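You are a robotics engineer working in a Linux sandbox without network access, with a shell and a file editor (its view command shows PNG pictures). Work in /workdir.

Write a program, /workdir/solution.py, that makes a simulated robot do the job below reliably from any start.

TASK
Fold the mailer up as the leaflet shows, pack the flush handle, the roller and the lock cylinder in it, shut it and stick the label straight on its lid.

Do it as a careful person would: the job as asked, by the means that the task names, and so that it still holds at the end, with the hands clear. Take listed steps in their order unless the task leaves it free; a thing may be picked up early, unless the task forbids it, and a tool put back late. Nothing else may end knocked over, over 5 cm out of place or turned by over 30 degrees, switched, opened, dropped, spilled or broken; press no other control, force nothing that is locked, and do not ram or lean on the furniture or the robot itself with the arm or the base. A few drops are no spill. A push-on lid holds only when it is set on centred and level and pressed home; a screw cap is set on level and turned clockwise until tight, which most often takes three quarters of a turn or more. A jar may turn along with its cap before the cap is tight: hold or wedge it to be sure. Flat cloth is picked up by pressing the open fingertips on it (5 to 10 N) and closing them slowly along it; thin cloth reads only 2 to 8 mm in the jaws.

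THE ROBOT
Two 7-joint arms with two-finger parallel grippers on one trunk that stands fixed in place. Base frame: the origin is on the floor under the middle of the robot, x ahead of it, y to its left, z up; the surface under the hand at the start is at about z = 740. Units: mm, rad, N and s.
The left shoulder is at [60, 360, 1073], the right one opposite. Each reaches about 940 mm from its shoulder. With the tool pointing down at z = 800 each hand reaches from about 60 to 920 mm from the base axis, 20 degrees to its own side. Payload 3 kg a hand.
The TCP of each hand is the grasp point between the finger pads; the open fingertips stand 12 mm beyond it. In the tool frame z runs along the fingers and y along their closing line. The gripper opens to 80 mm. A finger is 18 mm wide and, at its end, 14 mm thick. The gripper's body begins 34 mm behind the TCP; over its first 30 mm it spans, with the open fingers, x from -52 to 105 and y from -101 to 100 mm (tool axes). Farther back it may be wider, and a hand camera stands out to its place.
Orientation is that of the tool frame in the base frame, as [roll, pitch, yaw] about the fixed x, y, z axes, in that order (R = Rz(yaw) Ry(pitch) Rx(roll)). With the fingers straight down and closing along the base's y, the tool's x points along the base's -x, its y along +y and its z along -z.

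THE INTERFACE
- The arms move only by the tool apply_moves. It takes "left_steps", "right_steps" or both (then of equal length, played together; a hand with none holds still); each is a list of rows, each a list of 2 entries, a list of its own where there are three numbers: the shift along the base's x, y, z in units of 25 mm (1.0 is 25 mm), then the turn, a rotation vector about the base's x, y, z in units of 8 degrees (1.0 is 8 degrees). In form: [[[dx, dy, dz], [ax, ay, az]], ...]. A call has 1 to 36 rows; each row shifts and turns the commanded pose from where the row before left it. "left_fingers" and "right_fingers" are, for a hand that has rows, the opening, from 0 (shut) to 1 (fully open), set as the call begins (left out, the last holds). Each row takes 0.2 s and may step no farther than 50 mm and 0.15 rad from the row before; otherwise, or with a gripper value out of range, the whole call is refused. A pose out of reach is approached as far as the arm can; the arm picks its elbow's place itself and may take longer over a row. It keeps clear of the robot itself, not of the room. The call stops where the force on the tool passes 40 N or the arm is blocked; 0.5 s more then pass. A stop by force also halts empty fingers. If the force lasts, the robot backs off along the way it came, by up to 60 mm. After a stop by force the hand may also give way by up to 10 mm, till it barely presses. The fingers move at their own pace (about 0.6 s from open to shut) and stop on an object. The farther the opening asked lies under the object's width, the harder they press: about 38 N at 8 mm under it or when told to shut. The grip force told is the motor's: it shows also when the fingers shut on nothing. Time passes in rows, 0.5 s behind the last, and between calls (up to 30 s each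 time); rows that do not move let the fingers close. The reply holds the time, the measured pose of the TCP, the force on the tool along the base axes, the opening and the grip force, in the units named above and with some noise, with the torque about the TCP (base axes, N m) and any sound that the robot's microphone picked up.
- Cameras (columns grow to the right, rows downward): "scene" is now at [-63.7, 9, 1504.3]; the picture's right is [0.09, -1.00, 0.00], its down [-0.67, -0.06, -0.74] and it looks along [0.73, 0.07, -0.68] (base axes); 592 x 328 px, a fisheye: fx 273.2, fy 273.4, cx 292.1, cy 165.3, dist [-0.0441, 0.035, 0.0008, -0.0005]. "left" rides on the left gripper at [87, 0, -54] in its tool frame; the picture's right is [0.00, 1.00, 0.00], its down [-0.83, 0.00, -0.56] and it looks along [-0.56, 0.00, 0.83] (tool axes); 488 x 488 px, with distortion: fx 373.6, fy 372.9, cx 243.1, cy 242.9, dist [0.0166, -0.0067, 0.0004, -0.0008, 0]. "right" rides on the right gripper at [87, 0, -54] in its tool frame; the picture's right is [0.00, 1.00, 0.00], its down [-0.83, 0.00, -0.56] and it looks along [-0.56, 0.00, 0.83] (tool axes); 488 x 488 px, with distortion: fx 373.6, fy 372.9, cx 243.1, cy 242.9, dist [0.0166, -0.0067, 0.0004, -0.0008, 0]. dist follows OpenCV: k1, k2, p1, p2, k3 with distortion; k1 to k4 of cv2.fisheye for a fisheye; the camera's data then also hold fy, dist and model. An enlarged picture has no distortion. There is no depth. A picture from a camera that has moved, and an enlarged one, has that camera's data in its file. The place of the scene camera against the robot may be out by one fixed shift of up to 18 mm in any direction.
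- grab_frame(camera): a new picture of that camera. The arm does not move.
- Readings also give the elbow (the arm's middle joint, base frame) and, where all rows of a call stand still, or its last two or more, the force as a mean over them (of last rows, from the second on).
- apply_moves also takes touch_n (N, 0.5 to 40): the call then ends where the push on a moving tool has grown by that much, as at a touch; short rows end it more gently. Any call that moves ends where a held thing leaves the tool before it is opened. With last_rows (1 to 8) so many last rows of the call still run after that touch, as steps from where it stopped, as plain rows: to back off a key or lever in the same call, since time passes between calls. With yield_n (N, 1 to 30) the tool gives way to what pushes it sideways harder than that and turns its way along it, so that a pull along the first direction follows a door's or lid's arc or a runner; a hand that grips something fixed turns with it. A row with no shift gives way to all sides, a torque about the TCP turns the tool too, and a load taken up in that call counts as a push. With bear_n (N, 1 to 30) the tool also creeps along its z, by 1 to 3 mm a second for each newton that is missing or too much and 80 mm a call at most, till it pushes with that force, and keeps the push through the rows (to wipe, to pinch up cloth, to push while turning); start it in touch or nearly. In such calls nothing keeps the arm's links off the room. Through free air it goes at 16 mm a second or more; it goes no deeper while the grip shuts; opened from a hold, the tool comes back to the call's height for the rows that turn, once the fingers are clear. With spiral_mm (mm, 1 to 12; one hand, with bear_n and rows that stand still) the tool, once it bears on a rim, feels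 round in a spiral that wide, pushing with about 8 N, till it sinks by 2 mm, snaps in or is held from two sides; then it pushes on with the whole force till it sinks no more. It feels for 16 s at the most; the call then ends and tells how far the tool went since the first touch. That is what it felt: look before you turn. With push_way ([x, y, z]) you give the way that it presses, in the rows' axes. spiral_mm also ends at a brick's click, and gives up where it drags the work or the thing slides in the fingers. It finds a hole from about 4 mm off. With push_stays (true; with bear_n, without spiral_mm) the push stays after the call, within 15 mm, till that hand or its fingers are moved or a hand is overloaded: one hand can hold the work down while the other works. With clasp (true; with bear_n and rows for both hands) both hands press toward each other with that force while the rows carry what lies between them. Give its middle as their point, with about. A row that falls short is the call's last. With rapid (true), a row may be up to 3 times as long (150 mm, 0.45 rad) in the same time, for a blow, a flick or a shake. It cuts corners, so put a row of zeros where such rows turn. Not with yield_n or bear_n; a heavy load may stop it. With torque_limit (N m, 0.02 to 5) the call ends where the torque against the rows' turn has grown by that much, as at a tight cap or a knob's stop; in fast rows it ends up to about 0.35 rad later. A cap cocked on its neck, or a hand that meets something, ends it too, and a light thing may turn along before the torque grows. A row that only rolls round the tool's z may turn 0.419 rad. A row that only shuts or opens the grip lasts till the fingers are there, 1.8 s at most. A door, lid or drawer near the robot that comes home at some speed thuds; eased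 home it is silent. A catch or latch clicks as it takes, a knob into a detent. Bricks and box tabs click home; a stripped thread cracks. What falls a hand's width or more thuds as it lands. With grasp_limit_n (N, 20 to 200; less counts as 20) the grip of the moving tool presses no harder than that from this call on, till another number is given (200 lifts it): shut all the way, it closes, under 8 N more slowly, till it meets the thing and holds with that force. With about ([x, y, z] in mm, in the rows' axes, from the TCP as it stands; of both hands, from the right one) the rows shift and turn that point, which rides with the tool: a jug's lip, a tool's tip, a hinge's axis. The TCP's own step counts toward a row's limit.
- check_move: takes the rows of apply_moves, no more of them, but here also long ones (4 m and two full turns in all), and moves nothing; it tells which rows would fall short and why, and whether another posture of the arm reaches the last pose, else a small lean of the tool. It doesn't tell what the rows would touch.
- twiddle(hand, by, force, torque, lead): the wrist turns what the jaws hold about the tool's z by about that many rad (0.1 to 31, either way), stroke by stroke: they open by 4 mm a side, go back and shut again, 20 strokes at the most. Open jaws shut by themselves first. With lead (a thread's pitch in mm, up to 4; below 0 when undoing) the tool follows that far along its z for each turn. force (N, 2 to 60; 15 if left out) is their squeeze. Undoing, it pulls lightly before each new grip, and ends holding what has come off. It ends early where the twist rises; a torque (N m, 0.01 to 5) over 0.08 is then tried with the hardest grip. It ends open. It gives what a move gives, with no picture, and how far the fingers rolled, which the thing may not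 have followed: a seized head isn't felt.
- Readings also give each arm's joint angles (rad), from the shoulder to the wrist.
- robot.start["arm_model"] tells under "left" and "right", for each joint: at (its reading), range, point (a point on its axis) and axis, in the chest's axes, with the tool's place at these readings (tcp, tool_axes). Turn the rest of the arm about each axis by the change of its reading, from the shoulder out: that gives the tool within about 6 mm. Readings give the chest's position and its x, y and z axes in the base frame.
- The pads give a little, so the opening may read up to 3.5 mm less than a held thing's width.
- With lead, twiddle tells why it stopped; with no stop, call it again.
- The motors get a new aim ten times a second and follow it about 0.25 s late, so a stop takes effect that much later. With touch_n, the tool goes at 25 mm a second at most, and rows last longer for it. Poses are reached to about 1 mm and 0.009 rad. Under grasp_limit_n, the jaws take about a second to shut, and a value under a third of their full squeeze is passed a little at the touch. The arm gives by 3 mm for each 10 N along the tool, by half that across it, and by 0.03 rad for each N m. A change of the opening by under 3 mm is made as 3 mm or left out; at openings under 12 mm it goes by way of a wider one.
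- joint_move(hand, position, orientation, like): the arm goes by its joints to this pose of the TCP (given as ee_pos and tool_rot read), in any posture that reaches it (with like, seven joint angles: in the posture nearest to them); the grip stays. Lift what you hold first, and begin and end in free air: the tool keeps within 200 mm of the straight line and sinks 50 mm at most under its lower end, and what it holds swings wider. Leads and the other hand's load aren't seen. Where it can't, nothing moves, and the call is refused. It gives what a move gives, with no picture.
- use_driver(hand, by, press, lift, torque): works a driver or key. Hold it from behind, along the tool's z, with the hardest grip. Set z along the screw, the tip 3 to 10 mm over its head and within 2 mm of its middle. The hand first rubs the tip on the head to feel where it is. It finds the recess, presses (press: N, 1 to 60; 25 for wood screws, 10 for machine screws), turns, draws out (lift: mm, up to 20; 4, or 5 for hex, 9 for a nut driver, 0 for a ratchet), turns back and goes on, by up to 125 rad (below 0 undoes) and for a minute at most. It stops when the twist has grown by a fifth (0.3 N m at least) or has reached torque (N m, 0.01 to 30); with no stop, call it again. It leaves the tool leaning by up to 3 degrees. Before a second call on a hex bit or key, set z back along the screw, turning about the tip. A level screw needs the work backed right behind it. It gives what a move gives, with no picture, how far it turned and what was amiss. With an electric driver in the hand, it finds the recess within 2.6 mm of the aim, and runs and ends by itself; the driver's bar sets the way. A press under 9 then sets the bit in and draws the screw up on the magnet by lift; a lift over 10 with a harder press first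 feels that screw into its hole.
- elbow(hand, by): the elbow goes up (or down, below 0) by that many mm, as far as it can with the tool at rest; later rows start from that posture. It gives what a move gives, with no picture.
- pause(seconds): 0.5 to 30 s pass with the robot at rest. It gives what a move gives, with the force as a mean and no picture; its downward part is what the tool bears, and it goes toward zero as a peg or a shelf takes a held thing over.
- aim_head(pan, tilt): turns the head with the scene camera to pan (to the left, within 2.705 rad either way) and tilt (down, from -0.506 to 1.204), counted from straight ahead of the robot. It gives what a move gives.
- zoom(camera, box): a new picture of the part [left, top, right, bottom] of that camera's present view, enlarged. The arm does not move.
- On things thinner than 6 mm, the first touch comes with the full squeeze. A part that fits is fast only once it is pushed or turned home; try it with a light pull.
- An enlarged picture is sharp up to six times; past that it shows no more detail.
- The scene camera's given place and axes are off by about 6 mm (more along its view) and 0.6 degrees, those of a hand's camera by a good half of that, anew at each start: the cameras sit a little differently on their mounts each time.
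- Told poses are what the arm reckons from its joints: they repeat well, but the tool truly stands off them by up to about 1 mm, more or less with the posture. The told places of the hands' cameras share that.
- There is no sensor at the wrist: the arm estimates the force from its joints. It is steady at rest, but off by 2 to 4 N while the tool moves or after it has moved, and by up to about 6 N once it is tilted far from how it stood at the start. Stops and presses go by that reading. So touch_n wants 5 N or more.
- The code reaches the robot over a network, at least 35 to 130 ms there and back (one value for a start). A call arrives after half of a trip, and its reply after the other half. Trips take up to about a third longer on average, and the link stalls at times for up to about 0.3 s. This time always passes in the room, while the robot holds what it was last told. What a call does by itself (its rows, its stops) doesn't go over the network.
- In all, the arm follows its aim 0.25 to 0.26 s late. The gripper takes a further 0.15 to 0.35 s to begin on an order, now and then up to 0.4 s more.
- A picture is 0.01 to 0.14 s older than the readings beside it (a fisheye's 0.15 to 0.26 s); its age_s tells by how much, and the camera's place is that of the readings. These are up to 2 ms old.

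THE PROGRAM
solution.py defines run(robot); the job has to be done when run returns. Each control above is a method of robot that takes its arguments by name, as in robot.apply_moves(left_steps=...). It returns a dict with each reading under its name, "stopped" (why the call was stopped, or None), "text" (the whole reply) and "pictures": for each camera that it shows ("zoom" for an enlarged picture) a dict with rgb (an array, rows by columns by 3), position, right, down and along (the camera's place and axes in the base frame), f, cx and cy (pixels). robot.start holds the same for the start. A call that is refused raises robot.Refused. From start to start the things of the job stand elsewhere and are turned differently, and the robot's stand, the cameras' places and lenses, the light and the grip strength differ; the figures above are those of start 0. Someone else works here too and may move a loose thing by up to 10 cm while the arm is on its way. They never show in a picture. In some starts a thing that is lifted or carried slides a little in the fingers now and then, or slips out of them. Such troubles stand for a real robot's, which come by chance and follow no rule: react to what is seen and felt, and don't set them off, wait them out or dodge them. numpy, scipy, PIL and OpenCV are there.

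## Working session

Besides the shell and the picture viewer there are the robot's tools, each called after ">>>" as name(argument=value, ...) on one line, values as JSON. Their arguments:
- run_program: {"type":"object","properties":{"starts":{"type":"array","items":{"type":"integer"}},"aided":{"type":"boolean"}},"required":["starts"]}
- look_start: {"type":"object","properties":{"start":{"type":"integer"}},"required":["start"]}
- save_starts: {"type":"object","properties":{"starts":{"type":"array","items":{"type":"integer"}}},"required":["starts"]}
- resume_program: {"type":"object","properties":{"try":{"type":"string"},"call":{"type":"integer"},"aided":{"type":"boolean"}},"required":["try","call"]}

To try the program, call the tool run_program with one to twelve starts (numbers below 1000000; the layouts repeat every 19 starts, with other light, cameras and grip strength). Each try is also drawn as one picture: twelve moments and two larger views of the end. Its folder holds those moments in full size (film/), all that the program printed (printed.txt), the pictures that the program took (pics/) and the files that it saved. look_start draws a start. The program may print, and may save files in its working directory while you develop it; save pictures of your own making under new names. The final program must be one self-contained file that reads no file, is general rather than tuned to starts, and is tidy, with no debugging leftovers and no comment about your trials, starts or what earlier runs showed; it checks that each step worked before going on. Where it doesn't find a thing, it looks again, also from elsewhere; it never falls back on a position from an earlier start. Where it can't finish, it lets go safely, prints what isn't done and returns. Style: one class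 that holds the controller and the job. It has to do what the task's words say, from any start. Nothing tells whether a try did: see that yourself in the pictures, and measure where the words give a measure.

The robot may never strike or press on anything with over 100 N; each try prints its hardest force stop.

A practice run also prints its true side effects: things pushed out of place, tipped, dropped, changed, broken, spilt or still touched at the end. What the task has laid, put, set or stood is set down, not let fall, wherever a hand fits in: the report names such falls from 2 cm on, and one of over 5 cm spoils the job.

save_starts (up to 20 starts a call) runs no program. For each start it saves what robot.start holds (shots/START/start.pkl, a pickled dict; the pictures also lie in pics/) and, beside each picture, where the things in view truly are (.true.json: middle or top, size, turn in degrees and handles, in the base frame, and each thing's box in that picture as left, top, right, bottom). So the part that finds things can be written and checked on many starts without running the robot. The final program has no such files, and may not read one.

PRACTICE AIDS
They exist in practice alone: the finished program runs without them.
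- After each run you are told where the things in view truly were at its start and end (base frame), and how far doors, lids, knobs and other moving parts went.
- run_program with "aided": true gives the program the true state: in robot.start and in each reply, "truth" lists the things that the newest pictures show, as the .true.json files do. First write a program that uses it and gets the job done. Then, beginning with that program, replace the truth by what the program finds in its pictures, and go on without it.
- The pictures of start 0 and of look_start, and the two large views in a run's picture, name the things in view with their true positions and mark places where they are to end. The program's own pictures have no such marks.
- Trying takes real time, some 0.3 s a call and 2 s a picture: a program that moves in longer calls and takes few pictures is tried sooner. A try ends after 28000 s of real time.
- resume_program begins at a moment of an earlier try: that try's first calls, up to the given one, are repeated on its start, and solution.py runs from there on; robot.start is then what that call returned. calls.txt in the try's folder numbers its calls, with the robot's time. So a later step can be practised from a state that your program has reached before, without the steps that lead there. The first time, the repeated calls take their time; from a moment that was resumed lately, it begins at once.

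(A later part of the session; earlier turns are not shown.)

```bash
cd /workdir && cat src/a_geom.py src/b_ctl.py
```

```text
"""Fold a roll-end mailer with two arms, pack it, shut it and label it.

Lengths are in mm and angles in degrees. A pose is a pair (position, rotation) of a
hand's TCP. Unless said otherwise it is given in the mailer's frame: the origin lies on
the table under the middle of the mailer's base, x runs to its right, y toward its lid.
"""
import itertools
import re
from contextlib import suppress
from functools import partial

import cv2
import numpy as np
from scipy.optimize import minimize
from scipy.spatial.transform import Rotation

TABLE = 740.0
CARD = 3.0
WRIST = 207.0
HANDS = ('left', 'right')
SIDE = {'left': -1, 'right': 1}
OTHER = {'left': 'right', 'right': 'left'}


def vec(*values):
    return np.array(values, float)


def sin(angle):
    return np.sin(np.radians(angle))


def cos(angle):
    return np.cos(np.radians(angle))


def wrap(angle, period=360):
    return (angle + period / 2) % period - period / 2


def turn(axis, angle):
    return Rotation.from_euler(axis, angle, degrees=True)


def axes(z, x):
    """The rotation whose z axis is z and whose x axis lies nearest to x."""
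    z = np.array(z, float) / np.linalg.norm(z)
    x = np.array(x, float) - z * np.dot(x, z)
    x /= np.linalg.norm(x)
    return Rotation.from_matrix(np.stack([x, np.cross(z, x), z], 1))


def at(point, rot, spot=(0, 0, 12)):
    """The pose that brings a spot of the tool (its fingertips, if not given) to a point."""
    return np.array(point, float) - rot.apply(np.array(spot, float)), rot


def about(pose, centre, rot):
    centre = np.array(centre, float)
    return centre + rot.apply(pose[0] - centre), rot * pose[1]


def shifted(pose, dx=0.0, dy=0.0, dz=0.0):
    return pose[0] + vec(dx, dy, dz), pose[1]


def back(pose, distance):
    """The pose drawn back along the fingers."""
    return pose[0] - pose[1].apply([0, 0, distance]), pose[1]


def stride(start, end, step, spin):
    """How many steps of at most step mm and spin rad lead from one pose to another."""
    return int(np.ceil(max(1, np.linalg.norm(end[0] - start[0]) / step,
                           (end[1] * start[1].inv()).magnitude() / spin)))


def between(start, end, count):
    """Evenly spaced poses after one pose, up to another."""
    twist = (end[1] * start[1].inv()).as_rotvec()
    return [(start[0] + (end[0] - start[0]) * share, Rotation.from_rotvec(twist * share) * start[1])
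            for share in np.arange(1, count + 1) / count]


def listed(path):
    return path if isinstance(path, list) else [path]


def apart(place, other):
    """How far, at most, the mailer's corners are from where they would be at another place."""
    return np.linalg.norm(place[:2] - other[:2]) + 2 * abs(wrap(place[2] - other[2]))


def corners(low, high):
    return np.array(list(itertools.product(*zip(low, high))), float)


def lattice(low, high, spacing=25):
    """Points that cover a rectangle on the table."""
    xs, ys = (np.linspace(a, b, int((b - a) / spacing) + 2) for a, b in zip(low, high))
    return np.array([(x, y, 0) for x in xs for y in ys])


def mirrored(half):
    return half + [(-x, y) for x, y in reversed(half)]


def blank_panels():
    """name: (parent, a point of its crease, the axis that folds it up, its flat outline)"""
    panels = {
        'base': (None, None, None, mirrored([(108.3, -56.5), (108.3, 56.5)])),
        'front': ('base', (0, -56.5), (-1, 0), mirrored([(104.8, -115.5), (104.8, -56.5)])),
        'back': ('base', (0, 56.5), (1, 0), mirrored([(104.8, 56.5), (104.8, 115.5)])),
        'lid': ('back', (0, 115.5), (1, 0), mirrored([(97, 115.5), (97, 225)])),
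        'tuck': ('lid', (0, 225), (1, 0),
                 mirrored([(91.5, 225), (91, 256), (88, 267), (80, 274.5), (69, 277)])),
    }
    ear = [(104.8, 58.5), (156, 60), (156, 97), (131, 111), (104.8, 113.5)]
    sides = {
        'back ear': ('back', 104.8, ear),
        'front ear': ('front', 104.8, [(x, -y) for x, y in ear]),
        'outer': ('base', 108.3, [(108.3, -57.5), (167.3, -57.5), (167.3, 57.5), (108.3, 57.5)]),
        'top': ('outer', 167.3, [(167.3, -54), (174.2, -54), (174.2, 54), (167.3, 54)]),
        'inner': ('top', 174.2, [(174.2, -53.5), (230.5, -51.5), (230.5, 51.5), (174.2, 53.5)]),
        'wing': ('lid', 97, [(97, 117), (107, 120.5), (120.5, 130), (136, 147.5), (146, 165),
                             (146, 201.5), (97, 216)]),
    }
    for hand, s in SIDE.items():
        for name, (parent, crease, outline) in sides.items():
            parent = parent if parent in panels else f'{hand} {parent}'
            panels[f'{hand} {name}'] = (parent, (s * crease, 0), (0, -s),
                                        [(s * x, y) for x, y in outline])
    return panels


def rim_of(panels, spacing=5.0):
    """Points along the rims of all panels: each one's panel, place, and way outward."""
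    names, points, outs = [], [], []
    for name, (_, _, _, outline) in panels.items():
        outline = np.array(outline, float)
        for start, end in zip(outline, np.roll(outline, -1, 0)):
            length = np.linalg.norm(end - start)
            out = (end - start)[::-1] * (1, -1) / length
            count = max(1, int(length / spacing))
            names += [name] * count
            points += [start + (end - start) * (i + 0.5) / count for i in range(count)]
            outs += [out * np.sign(out @ (start - outline.mean(0)))] * count
    return np.array(names), np.array(points), np.array(outs)


def inside(outline, points, margin=0.0):
    """Whether points lie within a convex outline, by a margin."""
    outline = np.array(outline, float)
    inward = (np.roll(outline, -1, 0) - outline)[:, ::-1] * (1, -1)
    inward /= np.linalg.norm(inward, axis=1, keepdims=True)
    inward *= np.sign(inward[0] @ (outline.mean(0) - outline[0]))
    return (points @ inward.T - (outline * inward).sum(1)).min(1) > margin


PANELS = blank_panels()
CREASES = [name for name in PANELS if name != 'base']
RIM_PANELS, RIM_POINTS, RIM_OUTS = rim_of(PANELS)
RIM_INDEX = np.array([list(PANELS).index(name) for name in RIM_PANELS])
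CUT = ~np.any([inside(panel[3], RIM_POINTS + 0.5 * RIM_OUTS) for panel in PANELS.values()], 0)
BLANK = np.array([(x, y, 0) for panel in PANELS.values() for x, y in panel[3]])


def hinged(frame, crease, axis, angle):
    """A frame (rotation matrix, shift) turned about a level line through a point of its own."""
    cross = np.array([[0, 0, axis[1]], [0, 0, -axis[0]], [-axis[1], axis[0], 0]], float)
    rot, crease = np.eye(3) + sin(angle) * cross + (1 - cos(angle)) * cross @ cross, vec(*crease, 0)
    return frame[0] @ rot, frame[1] + frame[0] @ (crease - rot @ crease)


def panel_frames(state):
    """The frames that take each flat panel to its place in the base frame.

    The lid's weight can tilt the base up about the back wall's crease, so that wall's
    angle counts from the table.
    """
    c, s = cos(state['yaw']), sin(state['yaw'])
    level = np.array([[c, -s, 0], [s, c, 0], [0, 0, 1]]), vec(state['x'], state['y'], TABLE + CARD / 2)
    frames = {'base': hinged(level, *PANELS['back'][1:3], -state['tilt'])}
    for name in CREASES:
        parent, crease, axis, _ = PANELS[name]
        frames[name] = hinged(level if name == 'back' else frames[parent], crease, axis, state[name])
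    return frames


def panel_points(frames, name, points, face=0):
    """Points of a flat panel in the base frame; face is 1 inside, -1 outside, 0 between."""
    rot, shift = frames[name]
    return np.array(points, float) @ rot[:, :2].T + shift + rot[:, 2] * face * CARD / 2


def rim_points(frames, face=0, offsets=0.0):
    """All points of the panels' rims in the base frame, maybe offset within their panels."""
    rots, shifts = (np.array(values)[RIM_INDEX] for values in zip(*(frames[name] for name in PANELS)))
    flat = np.column_stack([RIM_POINTS + offsets, np.broadcast_to(face * CARD / 2, len(RIM_POINTS))])
    return np.einsum('nij,nj->ni', rots, flat) + shifts


def hand_boxes(opening):
    """Boxes (low corner, high corner) in the tool frame that hold a hand, fingers first."""
    boxes = []
    for s in (-1, 1):
        for thick, z0, z1 in ((14, -7, 12), (24, -34, -7)):
            y0, y1 = sorted((s * opening / 2, s * (opening / 2 + thick)))
            boxes.append(((-10, y0, z0), (10, y1, z1)))
    return boxes + [((-22, -101, -66), (22, 101, -34)), ((-32, -101, -100), (32, 101, -48)),
                    ((-52, -18, -86), (-28, 18, -42)), ((28, -15, -85), (112, 15, -42)),
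                    ((-50, -50, -230), (50, 50, -100))]


def project(camera, points):
    """Pixel and depth of points of the base frame."""
    local = (np.asarray(points, float) - camera['position']) @ camera['axes']
    depth = local[..., 2]
    a, b = (local[..., i] / np.maximum(depth, 1e-3) for i in (0, 1))
    square = a * a + b * b
    if camera.get('model') == 'fisheye':
        radius = np.sqrt(square) + 1e-12
        angle = np.arctan(radius)
        gain = angle * np.polyval([*camera['dist'][::-1], 1], angle ** 2) / radius
        a, b = a * gain, b * gain
    elif camera.get('dist') is not None:
        k1, k2, p1, p2, k3 = camera['dist']
        gain = np.polyval([k3, k2, k1, 1], np.minimum(square, 1.5))
        a, b = (a * gain + 2 * p1 * a * b + p2 * (square + 2 * a * a),
                b * gain + 2 * p2 * a * b + p1 * (square + 2 * b * b))
    return np.stack([camera['f'] * a + camera['cx'],
                     camera.get('fy', camera['f']) * b + camera['cy']], -1), depth


def homography(view):
    """The matrix that takes a direction to its pixel in a picture without distortion."""
    return np.array([[view['f'], 0, view['cx']], [0, view['f'], view['cy']], [0, 0, 1]]) @ view['axes'].T


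def sample(image, pixels, outside=0.0):
    """An image's values at an array (rows, columns, 2) of pixels."""
    pixels = np.clip(pixels, -1e4, 1e4).astype(np.float32)
    return cv2.remap(image, pixels[..., 0], pixels[..., 1], cv2.INTER_LINEAR,
                     borderValue=(outside,) * 4)


def fill(mask, pixels, convex=False):
    """Paint a polygon, or the hull of some pixels, into a mask."""
    pixels = np.round(np.clip(pixels, -1e4, 1e4) * 16).astype(np.int32)
    cv2.fillPoly(mask, [cv2.convexHull(pixels) if convex else pixels], 1, shift=4)


def chroma(rgb, blur=0.8):
    """Redness and yellowness, which shadows hardly change, and the log of the brightness."""
    log = np.log(cv2.GaussianBlur(rgb.astype(np.float32), (0, 0), blur) + 4)
    return np.stack([log[..., 0] - log[..., 1], log[..., 1] - log[..., 2], log[..., 1]], -1)


def over(values, level, softness=0.1):
    """How far some values lie over a level, from 0 to 1."""
    return np.clip(0.5 + (values - level) / (2 * softness), 0, 1).astype(np.float32)


BALL = np.array([v / np.linalg.norm(v) for v in itertools.product((-1, 0, 1), repeat=3) if any(v)])
CARD_TINT = vec(0.12, 0.125)
CELL = 4.0
MAP = np.stack(np.meshgrid(np.arange(120, 960, CELL), np.arange(-760, 560, CELL), indexing='ij'), -1)
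ACROSS = axes([0, 0, -1], [0, -1, 0])
ALONG = {hand: axes([0, 0, -1], [s, 0, 0]) for hand, s in SIDE.items()}
NEUTRAL = axes([0, 0, -1], [-1, 0, 0])
# joint angles of a parked arm: with the elbow up, out by 55, 75 and 35 degrees, in by 15 and 25
POSTURES = (vec(0, -0.2, 0, 2.6, 0, 0.8, 0), vec(-1.86, 0.95, 1.82, 2.52, -1.01, 1.2, 0.63),
            vec(-1.76, 1.28, 1.81, 2.5, -1.21, 1.48, 0.75), vec(-2.01, 0.63, 1.91, 2.56, -0.74, 0.97, 0.45),
            vec(2.24, 0.35, -2.33, 2.59, 0.34, 0.83, -0.35), vec(1.99, 0.48, -2.08, 2.57, 0.54, 0.89, -0.5))
ITEMS = {'flush handle': (110, 32, 17), 'roller': (82, 23, 17), 'lock cylinder': (60, 32, 14)}
# width in the jaws, whether it is taken by its length, how far from its middle
GRIPS = {'flush handle': (32, False, 20), 'roller': (23, False, 0), 'lock cylinder': (60, True, 0)}
# in the tray: the fingertips' place, the hand's turn, how far the jaws part, a last shift
BERTHS = {'flush handle': ((-53, 8, 25.5), turn('x', 12) * ALONG['left'], 6.4, 0),
          'roller': ((60, 0, 19), ACROSS, 11, 9),
          'lock cylinder': ((-20, -28, 19), ACROSS, 8, 0)}
# a flap's length, where along it it is pushed, how far it is bent, the jaws' opening,
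# how far the hand tilts at the end and how far it leans from the start
FLAPS = {'inner': (55.8, 0, 172, 20, 0, 0), 'back ear': (51.2, 76, 143, 40, 15, 22)}
CAMERA_PLACE, CAMERA_VIEW = vec(87, 0, -54), vec(-0.56, 0, 0.83)
HAND_HULL = np.concatenate([corners(*box) for box in hand_boxes(80)])
HAND_POINTS = np.concatenate([lattice((-32, -101), (32, 101)), lattice((-52, -18), (112, 18))])
BLANK_POINTS = np.array([(x, y, 0) for x, y in RIM_POINTS[::4]] + list(BLANK))
WORK_LANES = lattice((-305, -60), (305, 148))
SQUEEZE_LANES = np.concatenate([lattice((-365, -34), (365, 34)), lattice((-282, -112), (282, 128))])
PIVOT = vec(0, 40, 0)
FRONT_CREASE, BACK_CREASE, LID_CREASE = vec(0, -56.5, 1.5), vec(0, 56.5, 1.5), vec(0, 56.5, 60.5)
LABEL = (76, 90)
LABEL_HEIGHT = 75.0
LABEL_CARRIED = 180.0  # the least height of the hand from which it hangs
LABEL_END = 30.0  # the stiff part at its near end
# ways to hold the label: how far the hand is swung round to the right, and its camera's side
HOLDS = ((0, 1), (20, 1), (0, -1), (25, -1), (45, -1))


def item_extent(name):
    """Half the length and width that an item may take up, the roller's wheels included."""
    return vec(49, 20) if name == 'roller' else vec(*ITEMS[name][:2]) / 2


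class Trouble(Exception):
    """A step did not go as it should."""
class MailerJob:
    """The controller and the job."""

    def __init__(self, robot):
        self.robot = robot
        self.reading = robot.start
        self.arms = robot.start['arm_model']
        self.chest = vec(*robot.start['chest position'])
        self.aim = {hand: self.measured(hand) for hand in HANDS}
        # the mailer's place (straight ahead until it is found), its creases, the errors of the cameras' mounts
        self.state = {'x': 480.0, 'y': 0.0, 'yaw': -90.0, 'tilt': 0.0, **dict.fromkeys(CREASES, 0.0),
                      **{(camera, i): 0.0 for camera in ('scene', *HANDS) for i in range(6)}}
        self.table_tint = {}
        self.table_light = {}
        self.items = {}
        self.overview = self.backdrop = self.label = None
        self.edge = self.room = self.head_room = self.off_way = None  # the table's near edge, and maps of it
        self.stage = self.work = None  # where the first fold is made, and where the rest
        self.taken = None  # where the item in the left hand was picked up
        self.hold = None  # how the label lies in the right hand
        self.tried = []  # grips on the flat blank or the label that were tried in vain
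        self.locked, self.fetched = set(), set()
        self.clicks = 0
        self.work_in(0, 0, -90)

    # ---- frames and readings

    def work_in(self, x, y, yaw):
        """Give poses in the frame of a thing that stands at this place on the table."""
        self.origin, self.heading = vec(x, y, TABLE), turn('z', yaw)

    def work_on_mailer(self):
        self.work_in(*self.mailer_place())

    def mailer_place(self):
        return vec(self.state['x'], self.state['y'], self.state['yaw'])

    def to_base(self, pose):
        return self.origin + self.heading.apply(pose[0]), self.heading * pose[1]

    def to_work(self, pose):
        return self.heading.inv().apply(pose[0] - self.origin), self.heading.inv() * pose[1]

    def seen_from(self, place, pose):
        """Bring a pose from the frame of a thing at some place into the frame of the work."""
        return self.to_work((self.placed(pose[0], place), turn('z', place[2]) * pose[1]))

    def measured(self, hand):
        return (np.array(self.reading[hand + '_ee_pos'], float),
                Rotation.from_euler('xyz', self.reading[hand + '_tool_rot']))

    def now(self, hand):
        return self.to_work(self.aim[hand])

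    def joints(self, hand):
        return vec(*self.reading[hand + '_joint angles'])

    def opening(self, hand):
        return self.reading[hand + '_opening']

    def grips(self, hand):
        return self.reading[hand + '_finger_force'] > 5 and self.opening(hand) > 0.8

    def take(self, reading):
        self.reading = reading
        self.clicks += sum(line.count('click') for line in reading['text'].splitlines() if 'heard' in line)

    def settle(self, *hands):
        """Take a hand's aim from where it is, after a stop or so that no error adds up."""
        for hand in hands:
            self.aim[hand] = self.measured(hand)

    # ---- the arms' postures

    def arm_pose(self, hand, joints):
        """For some joint angles: the TCP's place and axes, its rates by joint, and the joints' places."""
        arm = self.arms[hand]
        rot, shift, points, ways = np.eye(3), np.zeros(3), [], []
        for point, axis, angle in zip(arm['point'], arm['axis'], joints - arm['at']):
            points.append(rot @ point + shift)
            ways.append(rot @ axis)
            swing = cv2.Rodrigues(ways[-1] * angle)[0]
            rot, shift = swing @ rot, swing @ (shift - points[-1]) + points[-1]
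        tcp = rot @ arm['tcp'] + shift
        rates = np.hstack([np.cross(ways, tcp - points) / 300, ways]).T
        return tcp + self.chest, rot @ np.transpose(arm['tool_axes']), rates, points + self.chest

    def follow(self, hand, joints, poses):
        """Lead an arm's model through poses of the base frame by the least motion of its joints.

        Returns the last joint angles and the arm's ease, which is under 1 if it comes near a
        joint's end, a singular posture, itself or the trunk.
        """
        low, high = np.transpose(self.arms[hand]['range'])
        ease = 1.0
        for position, rot in poses:
            for tries_left in range(4, -1, -1):
                tcp, tool, rates, points = self.arm_pose(hand, joints)
                error = np.r_[(position - tcp) / 300, cv2.Rodrigues(rot.as_matrix() @ tool.T)[0].ravel()]
                if error @ error < 1e-4 or not tries_left:
                    break
                joints = joints + rates.T @ np.linalg.solve(rates @ rates.T + 1e-3 * np.eye(6), error)
            fold = high[3] - 0.22 * min(np.sin(joints[4]), 0) ** 2 - joints[3]
            ease = min(ease, min(*(joints - low), *(high - joints), fold) / 0.12,
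                       np.linalg.svd(rates, compute_uv=False)[-1] / 0.3, (-SIDE[hand] * points[3, 1] - 40) / 120)
        return joints, ease

    def eases(self, hand, path, posture=None):
        """An arm's least ease up to each pose of a path: as it stands, or once parked in a posture."""
        last, joints = self.now(hand), self.joints(hand)
        if posture is not None:
            last, joints = self.parking(hand), self.parked_joints(hand, posture)
        eases = []
        for pose in self.route(hand, last, path[0]) + path[1:]:
            joints, ease = self.follow(hand, joints, map(self.to_base, between(last, pose, stride(last, pose, 70, 0.25))))
            last, eases = pose, eases + [ease]
        return np.minimum.accumulate(eases)[-len(path):]

    def ease(self, hand, path, posture=None):
        return self.eases(hand, path, posture)[-1]

    def postures(self, hand, path):
        """Pairs of ease and posture (None for the present one) for a path, the best first."""
        ranks = [(self.ease(hand, path) + 0.05, None)]
        ranks += [(self.ease(hand, path, posture), posture) for posture in POSTURES]
        return sorted(ranks, key=lambda rank: -rank[0])

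    def best_ease(self, hand, path, enough=0.6):
        best = -np.inf
        for posture in (None, *POSTURES):
            if best < enough:
                best = max(best, self.ease(hand, path, posture))
        return min(best, enough)

    def parking(self, hand):
        """A pose at the mailer's side, where a hand hides nothing."""
        out = max(400 - SIDE[hand] * self.state['y'], 400)
        return self.to_work((vec(480, -SIDE[hand] * out, TABLE + 240), NEUTRAL))

    def parked_joints(self, hand, posture):
        start = self.arm_pose(hand, posture)[0], NEUTRAL
        return self.follow(hand, posture, between(start, self.to_base(self.parking(hand)), 5))[0]

    def park_in(self, hand, posture):
        """From free air, take an arm by its joints to its parking place, by way of other postures if need be."""
        position, rot = self.to_base(self.parking(hand))
        for goal in (step for via in (posture, *POSTURES[:3], POSTURES[0]) for step in (via, posture)):
            with suppress(self.robot.Refused):
                self.take(self.robot.joint_move(hand=hand, position=position.tolist(),
                                                orientation=rot.as_euler('xyz').tolist(),
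                                                like=self.parked_joints(hand, goal).tolist()))
                if goal is posture:
                    break
        self.settle(hand)

    # ---- moving

    def spread(self, paths, step, spin):
        """Both hands' paths in the base frame, equally long and cut into short steps."""
        paths = {hand: [self.to_base(pose) for pose in listed(path)] for hand, path in paths.items()}
        last, poses = dict(self.aim), {hand: [] for hand in HANDS}
        for i in range(max(map(len, paths.values()), default=1)):
            goal = {**last, **{hand: path[min(i, len(path) - 1)] for hand, path in paths.items()}}
            count = max(stride(last[hand], goal[hand], step, spin) for hand in HANDS)
            for hand in HANDS:
                poses[hand] += between(last[hand], goal[hand], count)
            last = goal
        return poses

    def rows(self, poses):
        """The rows that lead both hands from their aims through poses of the base frame."""
        return {hand + '_steps': [[((after[0] - before[0]) / 25).tolist(),
                                   ((after[1] * before[1].inv()).as_rotvec(degrees=True) / 8).tolist()]
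                                  for before, after in zip([self.aim[hand], *path], path)]
                for hand, path in poses.items()}

    def move(self, paths=None, jaws=None, step=45, spin=0.14, wait=0, strict=True, loose=False, **options):
        """Lead hands along paths (hand: a pose or a list of poses) with these jaw openings.

        wait adds still rows at the end. A move that is stopped or falls short raises
        Trouble, or returns False if it is not strict. In a loose move, card is meant to
        slide in the fingers, and that does not end it.
        """
        poses = self.spread(paths or {}, step, spin)
        fingers = {hand + '_fingers': width / 80 for hand, width in (jaws or {}).items()}
        for hand in HANDS:
            poses[hand] += poses[hand][-1:] * wait
        while poses['left']:
            part, done = {hand: poses[hand][:36] for hand in HANDS}, 36
            self.take(self.robot.apply_moves(**self.rows(part), **fingers, **options))
            self.aim = {hand: part[hand][-1] for hand in HANDS}
            slip = re.search(r'row (\d+).*left the tool', self.reading['stopped'] or '')
            short = [hand for hand in HANDS if f'{hand} hand out of reach' in self.reading['text']]
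            lags = any(stride(self.measured(hand), self.aim[hand], *((7, 0.05) if hand in short else (16, 1))) > 1
                       for hand in HANDS)
            if slip and loose:
                self.settle(*HANDS)
                done = max(int(slip[1]) - 1, 1)
            elif self.reading['stopped'] or lags:
                self.settle(*HANDS)
                if strict:
                    raise Trouble(self.reading['stopped'] or 'a hand fell short of its way')
                return False
            self.settle(*short)
            poses, fingers = {hand: poses[hand][done:] for hand in HANDS}, {}
        return True

    def can_reach(self, paths):
        """Whether the robot itself finds no fault with going to and along some paths."""
        paths = {hand: self.route(hand, self.now(hand), path[0]) + path[:0:-(len(path) // 16 + 1)][::-1]
                 for hand, path in paths.items()}
        reply = self.robot.check_move(**self.rows(self.spread(paths, 1e4, 1.5)))
        return not any(reply.get(hand + ' hand would fall short') for hand in HANDS)

    def route(self, hand, start, goal, height=None):
        """Up, across with all of the hand over a height, and down; the wrist never winds up."""
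        if height is None:
            height = max(self.mailer_points()[:, 2].max() - TABLE + 25, LABEL_CARRIED if self.hold else LABEL_HEIGHT + 25)
        ends = [self.to_base(start), self.to_base(goal)]
        rolls, leans, middle = [], [], 70 * SIDE[hand]
        for _, rot in ends:
            _, _, z, w = (rot * NEUTRAL.inv()).as_quat()
            rolls.append(middle + wrap(2 * np.degrees(np.arctan2(z, w)) - middle))
            leans.append((rot * NEUTRAL.inv() * turn('z', -rolls[-1])).as_rotvec())
        poses = []
        for share in np.linspace(0, 1, 5):
            position, roll, lean = (a + (b - a) * share for a, b in ([p for p, _ in ends], rolls, leans))
            rot = Rotation.from_rotvec(lean) * turn('z', roll) * NEUTRAL
            lack = TABLE + height - (position + rot.apply(HAND_HULL))[:, 2].min()
            poses.append(self.to_work(self.uncramped(shifted((position, rot), dz=max(lack, 0)))))
        return poses + [goal]

    def from_shoulder(self, hand, pose):
        """The way from a shoulder to the wrist, for a pose of the base frame."""
        return back(pose, WRIST)[0] - self.chest - self.arms[hand]['point'][0]

    def uncramped(self, pose):
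        """A pose of the base frame, moved outward if its wrist is too near a shoulder."""
        way = min((self.from_shoulder(hand, pose) for hand in HANDS), key=np.linalg.norm)
        level = np.linalg.norm(way[:2])
        lack = max(np.sqrt(max(340 ** 2 - way[2] ** 2, 0)) - level, 0)
        return shifted(pose, *(way[:2] * lack / level))

    def suit(self, hand, path):
        """Give an arm a posture in which it follows a path with ease; returns whether it can.

        With the label in hand, the arm keeps its posture if it may.
        """
        if self.ease(hand, path) > (0.2 if self.hold else 0.95) and self.can_reach({hand: path}):
            return True
        first, *others = [posture for _, posture in self.postures(hand, path)]
        for posture in (first, *others[:2], first):
            if posture is not None:
                self.park(hand)
                self.park_in(hand, posture)
            if self.can_reach({hand: path}):
                return True
        return False

    def go(self, goals, jaws=None):
        self.move({hand: self.route(hand, self.now(hand), goal) for hand, goal in goals.items()}, jaws)
        self.settle(*goals)

    def travel(self, paths, jaws=None):
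        """Take hands through free air to the first poses of their paths, in postures that suit the rest."""
        for hand, path in paths.items():
            self.suit(hand, listed(path))
        self.go({hand: listed(path)[0] for hand, path in paths.items()}, jaws)

    def parked(self, hand):
        return stride(self.now(hand), self.parking(hand), 40, 0.1) == 1

    def park(self, *hands):
        routes = {hand: self.route(hand, self.now(hand), self.parking(hand)) for hand in hands if not self.parked(hand)}
        if routes and not self.move(routes, strict=False):
            for hand in routes:
                if self.reading['stopped'] or self.now(hand)[0][2] < 110:
                    raise Trouble('a hand cannot get clear')
                self.park_in(hand, POSTURES[0])
        self.settle(*routes)

    def let_go(self, hand, opening=30, distance=70):
        self.move(jaws={hand: opening}, wait=2, loose=True)
        self.move({hand: back(self.now(hand), distance)}, step=20, loose=True)
```

```bash
cd /workdir && cat src/c_see.py src/d_things.py
```

```text
    # ---- pictures

    def picture(self, camera, around=None):
        """A new picture of a camera; with around, one enlarged to hold these points."""
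        if around is None:
            view = dict(self.robot.grab_frame(camera=camera)['pictures'][camera])
        else:
            pixels = project(self.corrected(self.overview), around)[0].reshape(-1, 2)
            height, width = self.overview['rgb'].shape[:2]
            low = np.clip(pixels.min(0), 0, (width - 40, height - 40))
            high = np.clip(pixels.max(0), low + 39, (width - 1, height - 1))
            reply = self.robot.zoom(camera=camera, box=[int(v) for v in (*low, *high)])
            view = dict(reply['pictures']['zoom'])
        return self.prepare(view, camera)

    def prepare(self, view, camera):
        view['camera'] = camera
        view['axes'] = np.stack([view['right'], view['down'], view['along']], 1).astype(float)
        view['position'] = np.array(view['position'], float)
        view['chroma'] = chroma(view['rgb'])
        view['hidden'] = self.robot_mask(view)
        return view

    def corrected(self, view, state=None):
        """A picture's camera with the error of its mount taken out."""
        error = [(state or self.state)[view['camera'], i] for i in range(6)]
        twist = Rotation.from_rotvec(error[3:], degrees=True).as_matrix()
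        return {**view, 'position': view['position'] + view['axes'] @ error[:3],
                'axes': view['axes'] @ twist}

    def robot_mask(self, view):
        """The pixels that the arms and hands may cover."""
        camera = self.corrected(view)
        parts = []
        for hand in HANDS:
            position, rot = self.measured(hand)
            boxes = hand_boxes(self.reading[hand + '_opening'])
            own = hand == view['camera']
            parts += [position + rot.apply(corners(vec(*low) - 2, vec(*high) + 2))
                      for low, high in (boxes[:4] if own else boxes)]
            if not own:
                _, _, rates, joints = self.arm_pose(hand, self.joints(hand))
                shoulder, upper, elbow, wrist = joints[[0, 2, 3, 5]]
                bend, forearm, flex = rates[3:, 3:6].T
                links = [(shoulder, upper, 75), (elbow - 60 * bend, elbow + 60 * bend, 68), (elbow, wrist, 66),
                         (wrist + 340 * forearm, wrist, 68), (wrist + 78 * SIDE[hand] * flex, wrist + 200 * forearm, 62),
                         (wrist, position - rot.apply([0, 0, WRIST]), 60),
                         (*position - rot.apply([[0, 0, 240], [0, 0, 130]]), 56)]
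                parts += [np.concatenate([start + BALL * radius, end + BALL * radius]) for start, end, radius in links]
        mask = np.zeros(view['rgb'].shape[:2], np.uint8)
        for part in parts:
            pixels, depth = project(camera, part)
            if depth.min() > 10:
                fill(mask, pixels, convex=True)
        return mask > 0

    def cardness(self, view):
        """1 where a picture has the colour of card, 0 for the table's, else not a number."""
        if 'card' not in view:
            tint = view['chroma'][..., :2] - self.table_tint[view['camera']]
            level = (tint @ CARD_TINT / (CARD_TINT @ CARD_TINT)).astype(np.float32)
            vivid = cv2.morphologyEx(np.uint8(level > 2.8), cv2.MORPH_OPEN, np.ones((5, 5)))
            unknown = view['hidden'] | (cv2.dilate(vivid, np.ones((7, 7))) > 0)
            view['card'] = np.where(unknown, np.nan, np.clip(level, 0, 1)).astype(np.float32)
        return view['card']

    def from_above(self, view, image, grid, height=0.0, outside=0.0):
        """An image as it falls on the points (rows, columns, 2) of a level plane."""
        points = np.dstack([grid, np.full(grid.shape[:2], TABLE + height)])
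        pixels, depth = project(self.corrected(view), points)
        pixels[depth < 10] = -10
        return sample(image, pixels, outside)

    def learn_tint(self, view):
        """Take the table's colour in this camera from the two commonest colours on it."""
        colours = self.from_above(view, view['chroma'], MAP, outside=np.nan)
        seen = self.from_above(view, np.uint8(~view['hidden']), MAP) > 0
        colours = colours[seen & np.isfinite(colours).all(-1)]
        bins = np.arange(-0.3, 0.6, 0.01)
        counts = cv2.GaussianBlur(np.histogram2d(*colours[:, :2].T, [bins, bins])[0], (0, 0), 1.2)
        both = counts * np.roll(counts, -np.round(CARD_TINT / 0.01).astype(int), (0, 1))
        tint = bins[list(np.unravel_index(both.argmax(), both.shape))] + 0.005
        table = colours[np.linalg.norm(colours[:, :2] - tint, axis=1) < 0.03]
        self.table_tint[view['camera']] = np.median(table[:, :2], 0)
        self.table_light[view['camera']] = np.median(table[:, 2])

    # ---- the mailer in pictures

    def mailer_points(self):
        frames = panel_frames(self.state)
        return np.concatenate([panel_points(frames, name, panel[3]) for name, panel in PANELS.items()])

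    @staticmethod
    def silhouette(camera, frames):
        mask = np.zeros(camera['rgb'].shape[:2], np.uint8)
        for name, panel in PANELS.items():
            faces = [panel_points(frames, name, panel[3], face) for face in (-1, 1)]
            pixels, depth = project(camera, np.concatenate(faces))
            if depth.min() > 10:
                fill(mask, pixels, convex=True)
        return mask

    def learn_backdrop(self, view):
        """Note what looks like card or its cuts, but isn't, in an enlarged picture of the head's."""
        mailer = cv2.dilate(self.silhouette(self.corrected(view), panel_frames(self.state)), np.ones((15, 15)))
        lookalike = ((self.cardness(view) > 0.5) | (self.darkness(view) > 0.2)) & (mailer == 0)
        self.backdrop = cv2.dilate(np.uint8(lookalike), np.ones((3, 3))), homography(view)

    def mailer_picture(self, margin=35):
        view = self.picture('scene', self.mailer_points()[:, None] + corners((-margin, -margin, 0), (margin, margin, 0)))
        if self.backdrop:
            mask, to_pixels = self.backdrop
            view['hidden'] |= cv2.warpPerspective(mask, homography(view) @ np.linalg.inv(to_pixels),
                                                  view['hidden'].shape[::-1]) > 0
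        return view

    def search_mailer(self, view, yaws):
        """Find the mailer anywhere on the table; returns whether it was found."""
        card = np.nan_to_num(2 * self.from_above(view, self.cardness(view), MAP, outside=np.nan) - 1)
        half = 100
        card = np.pad(card, half).astype(np.float32)
        eye = self.corrected(view)['position']
        best = (-np.inf, None, None)
        for yaw in yaws:
            frames = panel_frames({**self.state, 'yaw': yaw})
            shape = np.zeros((2 * half + 1,) * 2, np.uint8)
            for name, panel in PANELS.items():
                points = panel_points(frames, name, panel[3]) - eye
                points = eye + points * (TABLE - eye[2]) / points[:, 2:]
                fill(shape, (points[:, 1::-1] - (self.state['y'], self.state['x'])) / CELL + half)
            rim = cv2.dilate(shape, np.ones((7, 7))) - shape
            template = (shape.astype(np.float32) - rim) / float(shape.sum() + rim.sum())
            _, score, _, (column, row) = cv2.minMaxLoc(cv2.matchTemplate(card, template, cv2.TM_CCORR))
            if score > best[0]:
                best = (score, MAP[row, column], yaw)
        if best[0] > 0.3:
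            self.state.update(x=float(best[1][0]), y=float(best[1][1]), yaw=wrap(best[2]))
        return best[0] > 0.5

    def darkness(self, view):
        """How much each pixel lies on a thin dark line, as the card's flutes are where cut."""
        if 'dark' not in view:
            dip = cv2.morphologyEx(view['chroma'][..., 2], cv2.MORPH_BLACKHAT, np.ones((9, 9)))
            dip = cv2.GaussianBlur(np.clip((dip - 0.08) / 0.4, 0, 1), (0, 0), 1)
            view['dark'] = np.where(view['hidden'], np.nan, dip).astype(np.float32)
        return view['dark']

    @staticmethod
    def flutes_in_sight(eye, frames, slant=0.0):
        """Which rim points lie on cuts across the flutes that face the eye, unhidden by any panel.

        Panels that are seen edge on, to within the sine slant, don't count.
        """
        points = rim_points(frames)
        rays = eye - points
        facing, broadside = ((way * rays).sum(1) / np.linalg.norm(rays, axis=1) for way in (
            rim_points(frames, 0, RIM_OUTS) - points, rim_points(frames, 2 / CARD) - points))
        rows = np.flatnonzero(CUT & (np.abs(RIM_OUTS[:, 1]) > 0.6) & (facing > 0.4) & (np.abs(broadside) >= slant))
        for name, (rot, shift) in frames.items():
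            start, ray = (points[rows] - shift) @ rot, rays[rows] @ rot
            share = -start[:, 2] / (ray[:, 2] + 1e-9)
            hit = (start + share[:, None] * ray)[:, :2]
            rows = rows[~((share > 0.004) & inside(PANELS[name][3], hit, -2))]
        return rows

    def match_edges(self, view, state, reach, skip):
        """Pair points of the mailer's silhouette and of its dark cuts with such edges near them."""
        camera, frames = self.corrected(view, state), panel_frames(state)
        (inner, depth), (outer, _), (ahead, _) = (
            project(camera, rim_points(frames, *values)) for values in ((1,), (-1,), (1, RIM_OUTS[:, ::-1] * (1, -1))))
        across = (ahead - inner)[:, ::-1] * (1, -1)
        across /= np.linalg.norm(across, axis=1, keepdims=True) + 1e-9
        rows, normal = np.tile(np.arange(len(inner)), 2), np.concatenate([across, -across])
        face = np.where(((inner - outer)[rows] * normal).sum(1) > 0, 1, -1)
        pixel = np.where(face[:, None] > 0, inner[rows], outer[rows])
        beyond = sample(self.silhouette(camera, frames), pixel[:, None] + normal[:, None] * vec(2.5, 4.5)[:, None], 1)
        cuts = self.flutes_in_sight(camera['position'], frames) if view['camera'] == 'scene' else rows[:0]
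        keep = (beyond.max(1) == 0) & (depth[rows] > 30)
        rows, normal, face, pixel = (np.concatenate([values[keep], more]) for values, more in (
            (rows, cuts), (normal, across[cuts]), (face, 0 * cuts), (pixel, (inner + outer)[cuts] / 2)))
        if not len(rows):
            return None
        scale = camera['f'] / depth[rows]
        span = int(np.ceil(reach * np.median(scale))) + 1
        offsets = np.arange(-span, span + 1.0)
        line = pixel[:, None] + normal[:, None] * offsets[:, None]
        fall = sum(weight * sign * sample(self.cardness(view), line - normal[:, None] * sign * k, np.nan)
                   for k, weight in ((1, 0.4), (2, 0.4), (3, 0.2)) for sign in (1, -1))
        along = normal[:, None, ::-1] * (1, -1) * scale[:, None, None]
        dark = sum(sample(self.darkness(view), line + along * k, np.nan) for k in (-2.5, 0, 2.5)) / 2
        strength = np.where(face[:, None] == 0, dark, fall)
        strength[np.isin(RIM_PANELS[rows], list(skip))] = np.nan
        seen = np.isfinite(strength[:, span])
        strength = np.nan_to_num(strength)
        peak = np.clip((strength * (1 - 0.3 * (offsets / span) ** 2)).argmax(1), 1, 2 * span - 1)
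        low, top, high = (strength[np.arange(len(peak)), peak + k] for k in (-1, 0, 1))
        found = (top > 0.4) & (top >= np.maximum(low, high)) & (np.minimum(low, high) > 0)
        shift = offsets[peak] + 0.5 * (high - low) / np.maximum(2 * top - low - high, 1e-3)
        return {'view': view, 'rows': rows[found], 'face': face[found], 'seen': seen.sum(),
                'normal': normal[found] / scale[found, None], 'pixel': (pixel + normal * shift[:, None])[found]}

    def edge_errors(self, matches, state):
        """How far, in mm, each matched point lies off its edge."""
        frames, errors = panel_frames(state), []
        middle = rim_points(frames)
        inward = rim_points(frames, 1) - middle
        for match in matches:
            points = middle[match['rows']] + inward[match['rows']] * match['face'][:, None]
            pixels = project(self.corrected(match['view'], state), points)[0]
            errors.append(((pixels - match['pixel']) * match['normal']).sum(1))
        return np.concatenate(errors)

    def fit(self, views, doubt, reaches, skip=()):
        """Fit the values named in doubt (name: likely error) to the edges in some pictures.

        The panels in skip don't count. Returns the share of the edges in sight that were met.
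        """
        keys, spread = list(doubt), np.array(list(doubt.values()), float)
        state, change = dict(self.state), np.zeros(len(keys))

        def changed(by):
            return {**self.state, **{k: self.state[k] + v for k, v in zip(keys, by * spread)}}

        for reach in reaches:
            matches = [m for m in (self.match_edges(view, state, reach, skip) for view in views) if m]
            if sum(len(m['rows']) for m in matches) < 10:
                return 0.0
            errors = self.edge_errors(matches, state)
            slopes = np.stack([(self.edge_errors(matches, changed(change + step)) - errors) / 0.01
                               for step in 0.01 * np.eye(len(keys))], 1)
            step = np.zeros(len(keys))
            for width in np.geomspace(reach, reach / 4, 6):
                weights = 0.5 / (1 + ((errors + slopes @ step) / width) ** 2) ** 2
                information = slopes.T @ (slopes * weights[:, None]) + np.eye(len(keys))
                step = -np.linalg.solve(information, slopes.T @ (weights * errors) + change)
            change = change + step
            state = changed(change)
        self.state = state
        return (np.abs(errors + slopes @ step) < 1.8).sum() / max(sum(m['seen'] for m in matches), 1)

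    def agreement(self, view, state):
        """How well a picture bears out a state, as an area in square mm."""
        camera, frames = self.corrected(view), panel_frames(state)
        pixels, depth = project(camera, rim_points(frames))
        card = np.nansum(2 * self.cardness(view)[self.silhouette(camera, frames) > 0] - 1)
        pixels = pixels[self.flutes_in_sight(camera['position'], frames, 0.06)]
        pixels = pixels[np.unique(pixels // 4, axis=0, return_index=True)[1]]
        if 'near dark' not in view:
            view['near dark'] = cv2.dilate(np.nan_to_num(self.darkness(view), nan=0.25), np.ones((3, 3)))
        dark = (np.minimum(sample(view['near dark'], pixels[None], 0.25), 0.5) - 0.25).sum() if len(pixels) else 0
        return card * (depth.mean() / camera['f']) ** 2 + 120 * dark

    def scan(self, views, name):
        """Try all angles of a crease, and take another if the pictures clearly ask for it."""
        now = self.state[name]
        least, most = (-75, 110) if 'front ear' in name else {'lid': (-99, 93), 'tilt': (0, 40)}.get(name, (-3, 110))
        angles = [now, *np.arange(least, most, 3.0)]
        self.state[name] = max(angles, key=lambda angle: -abs(angle - now) - 60 * (angle != now) + sum(
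            self.agreement(view, {**self.state, name: angle}) for view in views))

    def measure(self, views, changed=()):
        """Fit the mailer to some pictures; the creases named as changed may stand at any angle.

        Returns the share of the edges in sight that were met.
        """
        place = {'x': 5, 'y': 5, 'yaw': 2}
        moved = set(changed)
        for name in CREASES:
            if PANELS[name][0] in moved:
                moved.add(name)
        self.fit(views, place, (10, 5), moved)
        for name in changed:
            self.scan(views, name)
        creases = {name: 3 for name in CREASES if name not in self.locked}
        return self.fit(views, {**place, **creases, **dict.fromkeys(changed, 6)}, (6, 3, 2))

    # ---- the other things in pictures

    def looks_like(self, view, name):
        """How much each pixel has the colour of an item or of the label's header, from 0 to 1."""
        red, yellow = np.moveaxis(view['chroma'][..., :2] - self.table_tint[view['camera']], -1, 0)
        light = view['chroma'][..., 2] - self.table_light[view['camera']]
        if name == 'roller':
            match = over(red, 0.33) * over(yellow, 0.13)
        elif name == 'lock cylinder':
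            glare = over(view['chroma'][..., 2], np.log(232), 0.04) * over(light, 0.15)
            match = np.maximum(over(yellow, 0.36) * over(-red, -0.36), glare)
        elif name == 'flush handle':
            grey = over(-yellow, 0.08, 0.03) * over(-light, 0.0)
            match = np.maximum(over(-light, 0.95, 0.3) * over(-yellow - 0.1 * light, 0.04, 0.05), grey)
            match = np.maximum(match, over(red, 0.5) * over(-yellow, -0.3))
        else:
            match = over(-yellow, 0.5, 0.15)
        return match

    @staticmethod
    def placed(points, place):
        """Points of a thing's own frame in the base frame, for its place (x, y, yaw)."""
        return turn('z', place[2]).apply(points) + (place[0], place[1], TABLE)

    def search_patch(self, view, image, patches, height, likely):
        """The best place for a pattern of level rectangles (x0, y0, x1, y1, weight) in an image."""
        image = np.where(view['hidden'], 0, 2 * image - 1).astype(np.float32)
        half = 24
        plan = np.pad(self.from_above(view, cv2.GaussianBlur(image, (0, 0), 1), MAP, height), half)
        best = (-np.inf, None)
        for yaw in range(0, 360, 6):
            template = np.zeros((2 * half + 1,) * 2, np.float32)
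            for x0, y0, x1, y1, weight in patches:
                points = turn('z', yaw).apply([(x0, y0, 0), (x1, y0, 0), (x1, y1, 0), (x0, y1, 0)])
                area = np.zeros(template.shape, np.uint8)
                fill(area, points[:, 1::-1] / CELL + half)
                template[area > 0] = weight
            scores = cv2.matchTemplate(plan, template / np.abs(template).sum(), cv2.TM_CCORR)
            _, score, _, (column, row) = cv2.minMaxLoc(scores * likely)
            if score > best[0]:
                best = (score, vec(*MAP[row, column], yaw))
        return best

    def fit_outline(self, view, image, shape, guess, spread):
        """Fit the outline of shape(values), a convex set of points, to a bright patch.

        Returns the values and the contrast along the outline, which is 1 at best.
        """
        camera = self.corrected(view)
        image = np.where(view['hidden'], np.nan, image).astype(np.float32)
        scale = camera['f'] / max(project(camera, shape(guess))[1].mean(), 30)

        def contrast(values, width):
            hull = cv2.convexHull(project(camera, shape(values))[0].astype(np.float32))[:, 0]
            sides = np.roll(hull, -1, 0) - hull
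            lengths = np.linalg.norm(sides, axis=1)
            inward = sides[:, ::-1] * (-1, 1) / (lengths[:, None] + 1e-9)
            points = hull[:, None] + sides[:, None] * np.linspace(0.03, 0.97, 20)[:, None]
            steps = [sample(image, points + inward[:, None] * depth, np.nan)
                     - sample(image, points - inward[:, None] * depth, np.nan)
                     for depth in width * vec(0.25, 0.6, 1)]
            return np.nan_to_num(np.mean(steps, 0)).mean(1) @ lengths / lengths.sum()

        values = np.array(guess, float)
        for width, share in ((max(6 * scale, 4), 1), (max(2 * scale, 2.5), 0.3)):
            simplex = np.vstack([values, values + np.diag(spread) * share])
            result = minimize(lambda v: -contrast(v, width), values, method='Nelder-Mead',
                              options={'initial_simplex': simplex, 'xatol': 0.05, 'fatol': 1e-3})
            values = result.x
        return values, -result.fun

    def find_item(self, view, name, likely):
        """The place (x, y, yaw) of an item in a picture, or None; likely weights the table's spots."""
        length, width, height = ITEMS[name]
        image = self.looks_like(view, name)
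        size = int(view['f'] / np.linalg.norm(view['position'] - (*self.items.get(name, (480, 0))[:2], TABLE)) * 11)
        image = cv2.morphologyEx(image, cv2.MORPH_CLOSE, cv2.getStructuringElement(cv2.MORPH_ELLIPSE, (size | 1,) * 2))
        x, y = length / 2, width / 2
        patches = [(-x - 16, -y - 16, x + 16, y + 16, -1), (-x - 4, -y - 4, x + 4, y + 4, 0), (-x, -y, x, y, 2)]
        score, guess = self.search_patch(view, image, patches, height / 2, likely)
        if score < 0.52:
            return None
        cut = 4 if name == 'lock cylinder' else 0
        body = np.concatenate([corners((-x, cut - y, 0), (x, y - cut, height)), corners((-x, -y, cut), (x, y, height - cut))])
        place, contrast = self.fit_outline(view, image, lambda v: self.placed(body, v), guess, (3, 3, 4))
        return place if contrast > 0.33 else None

    def find_label(self, view, height, likely=1):
        """The place of the label where it lies level at a height, or None.

        The paper is brighter in blue than the table, by more or less with the camera's exposure.
        """
        x, y = LABEL[0] / 2, LABEL[1] / 2
        sheet, strip = (points + (0, 0, height) for points in (lattice((-x, -y), (x, y)), lattice((-36, 32), (36, 44), 3)))
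        header, camera = self.looks_like(view, 'header'), view['camera']
        blue = view['chroma'] @ (0, -1, 1) + self.table_tint[camera][1] - self.table_light[camera]
        best = (0.5, None)
        for level in (0.1, 0.18, 0.3):
            paper = cv2.morphologyEx(np.maximum(header, over(blue, level, level / 2.5)), cv2.MORPH_CLOSE, np.ones((7, 7)))
            score, guess = self.search_patch(
                view, paper, [(-x - 12, -y - 12, x + 12, y + 12, -2), (-x, -y, x, y, 1)], height, likely)
            if score > 0.45:
                place, contrast = self.fit_outline(view, paper, lambda v: self.placed(sheet, v), guess, (3, 3, 4))
                for place in (place, place + (0, 0, 180)):
                    printed = sample(header, project(self.corrected(view), self.placed(strip, place))[0][None]).mean()
                    if printed > 0.1 and contrast + printed / 4 > best[0]:
                        best = (contrast + printed / 4, place)
        return best[1]

    def feeder(self, margin=5):
        """The spots of the table under the feeder and its label."""
        mask = np.zeros(MAP.shape[:2], np.uint8)
        outline = corners((-60 - margin, -21 - margin, 0), (60 + margin, 97 + margin, 0))
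        self.paint(mask, self.placed([*outline, (-38, -45 - margin, 0), (38, -45 - margin, 0)], self.label))
        return mask > 0

    def map_table(self, view):
        """Find the table's near edge, and how far each spot is from things that must stay."""
        red, yellow, light = np.moveaxis(self.from_above(view, view['chroma'], MAP, outside=np.nan), -1, 0)
        rows, columns = MAP[:, 0, 0], MAP[0, :, 1]
        profile = np.nanmedian(np.nan_to_num(light[:, np.abs(columns - self.state['y']) < 450]), 1)
        rise = np.roll(profile, -3) - np.roll(profile, 1)
        rise[(rows < rows[4]) | (rows > self.state['x'])] = 0
        strong = np.flatnonzero(rise > min(0.2, 0.5 * rise.max()))
        self.edge = rows[strong[-1]] + CELL
        tint = np.dstack([red, yellow]) - self.table_tint['scene']
        level = np.clip(tint @ CARD_TINT / (CARD_TINT @ CARD_TINT), 0, 1.3)
        odd = np.linalg.norm(tint - level[..., None] * CARD_TINT, axis=-1)
        free = np.uint8((odd < 0.05) & (np.abs(light - self.table_light['scene'] + 0.1) < 0.5))
        for name, place in self.items.items():
            x, y = ITEMS[name][0] / 2 + 25, ITEMS[name][1] / 2 + 25
            self.paint(free, self.placed(corners((-x, -y, 0), (x, y, 0)), place))
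        self.paint(free, self.placed(BLANK * 1.03, [self.state[k] for k in ('x', 'y', 'yaw')]))
        free = cv2.morphologyEx(free, cv2.MORPH_CLOSE, np.ones((2, 2)))
        free[(rows < self.edge + 12)[:, None] | self.feeder()] = 0
        free = cv2.morphologyEx(free, cv2.MORPH_OPEN, np.ones((5, 5)))
        labels = cv2.connectedComponents(free, connectivity=4)[1]
        table = labels == np.bincount(labels[free > 0]).argmax()
        clear = np.uint8(table | (rows < self.edge + 24)[:, None])
        seam = np.flatnonzero(table.sum(0) > 40)[-1]
        wider = clear.copy()
        wider[:, seam - 4:seam + 9] = 1
        self.room, self.head_room = (
            CELL * (cv2.distanceTransform(area, cv2.DIST_L2, 5) - cv2.distanceTransform(1 - area, cv2.DIST_L2, 5))
            for area in (clear, wider))

    @staticmethod
    def cells(points):
        return (np.asarray(points)[..., 1::-1] - MAP[0, 0, ::-1]) / CELL

    def paint(self, mask, points):
        """Paint the hull of some points of the base frame into a mask of the table."""
        fill(mask, self.cells(points), convex=True)

    def least(self, field, points):
        """The least value that a map of the table has at some points."""
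        return float(sample(field, self.cells(points).reshape(1, -1, 2)).min())
```

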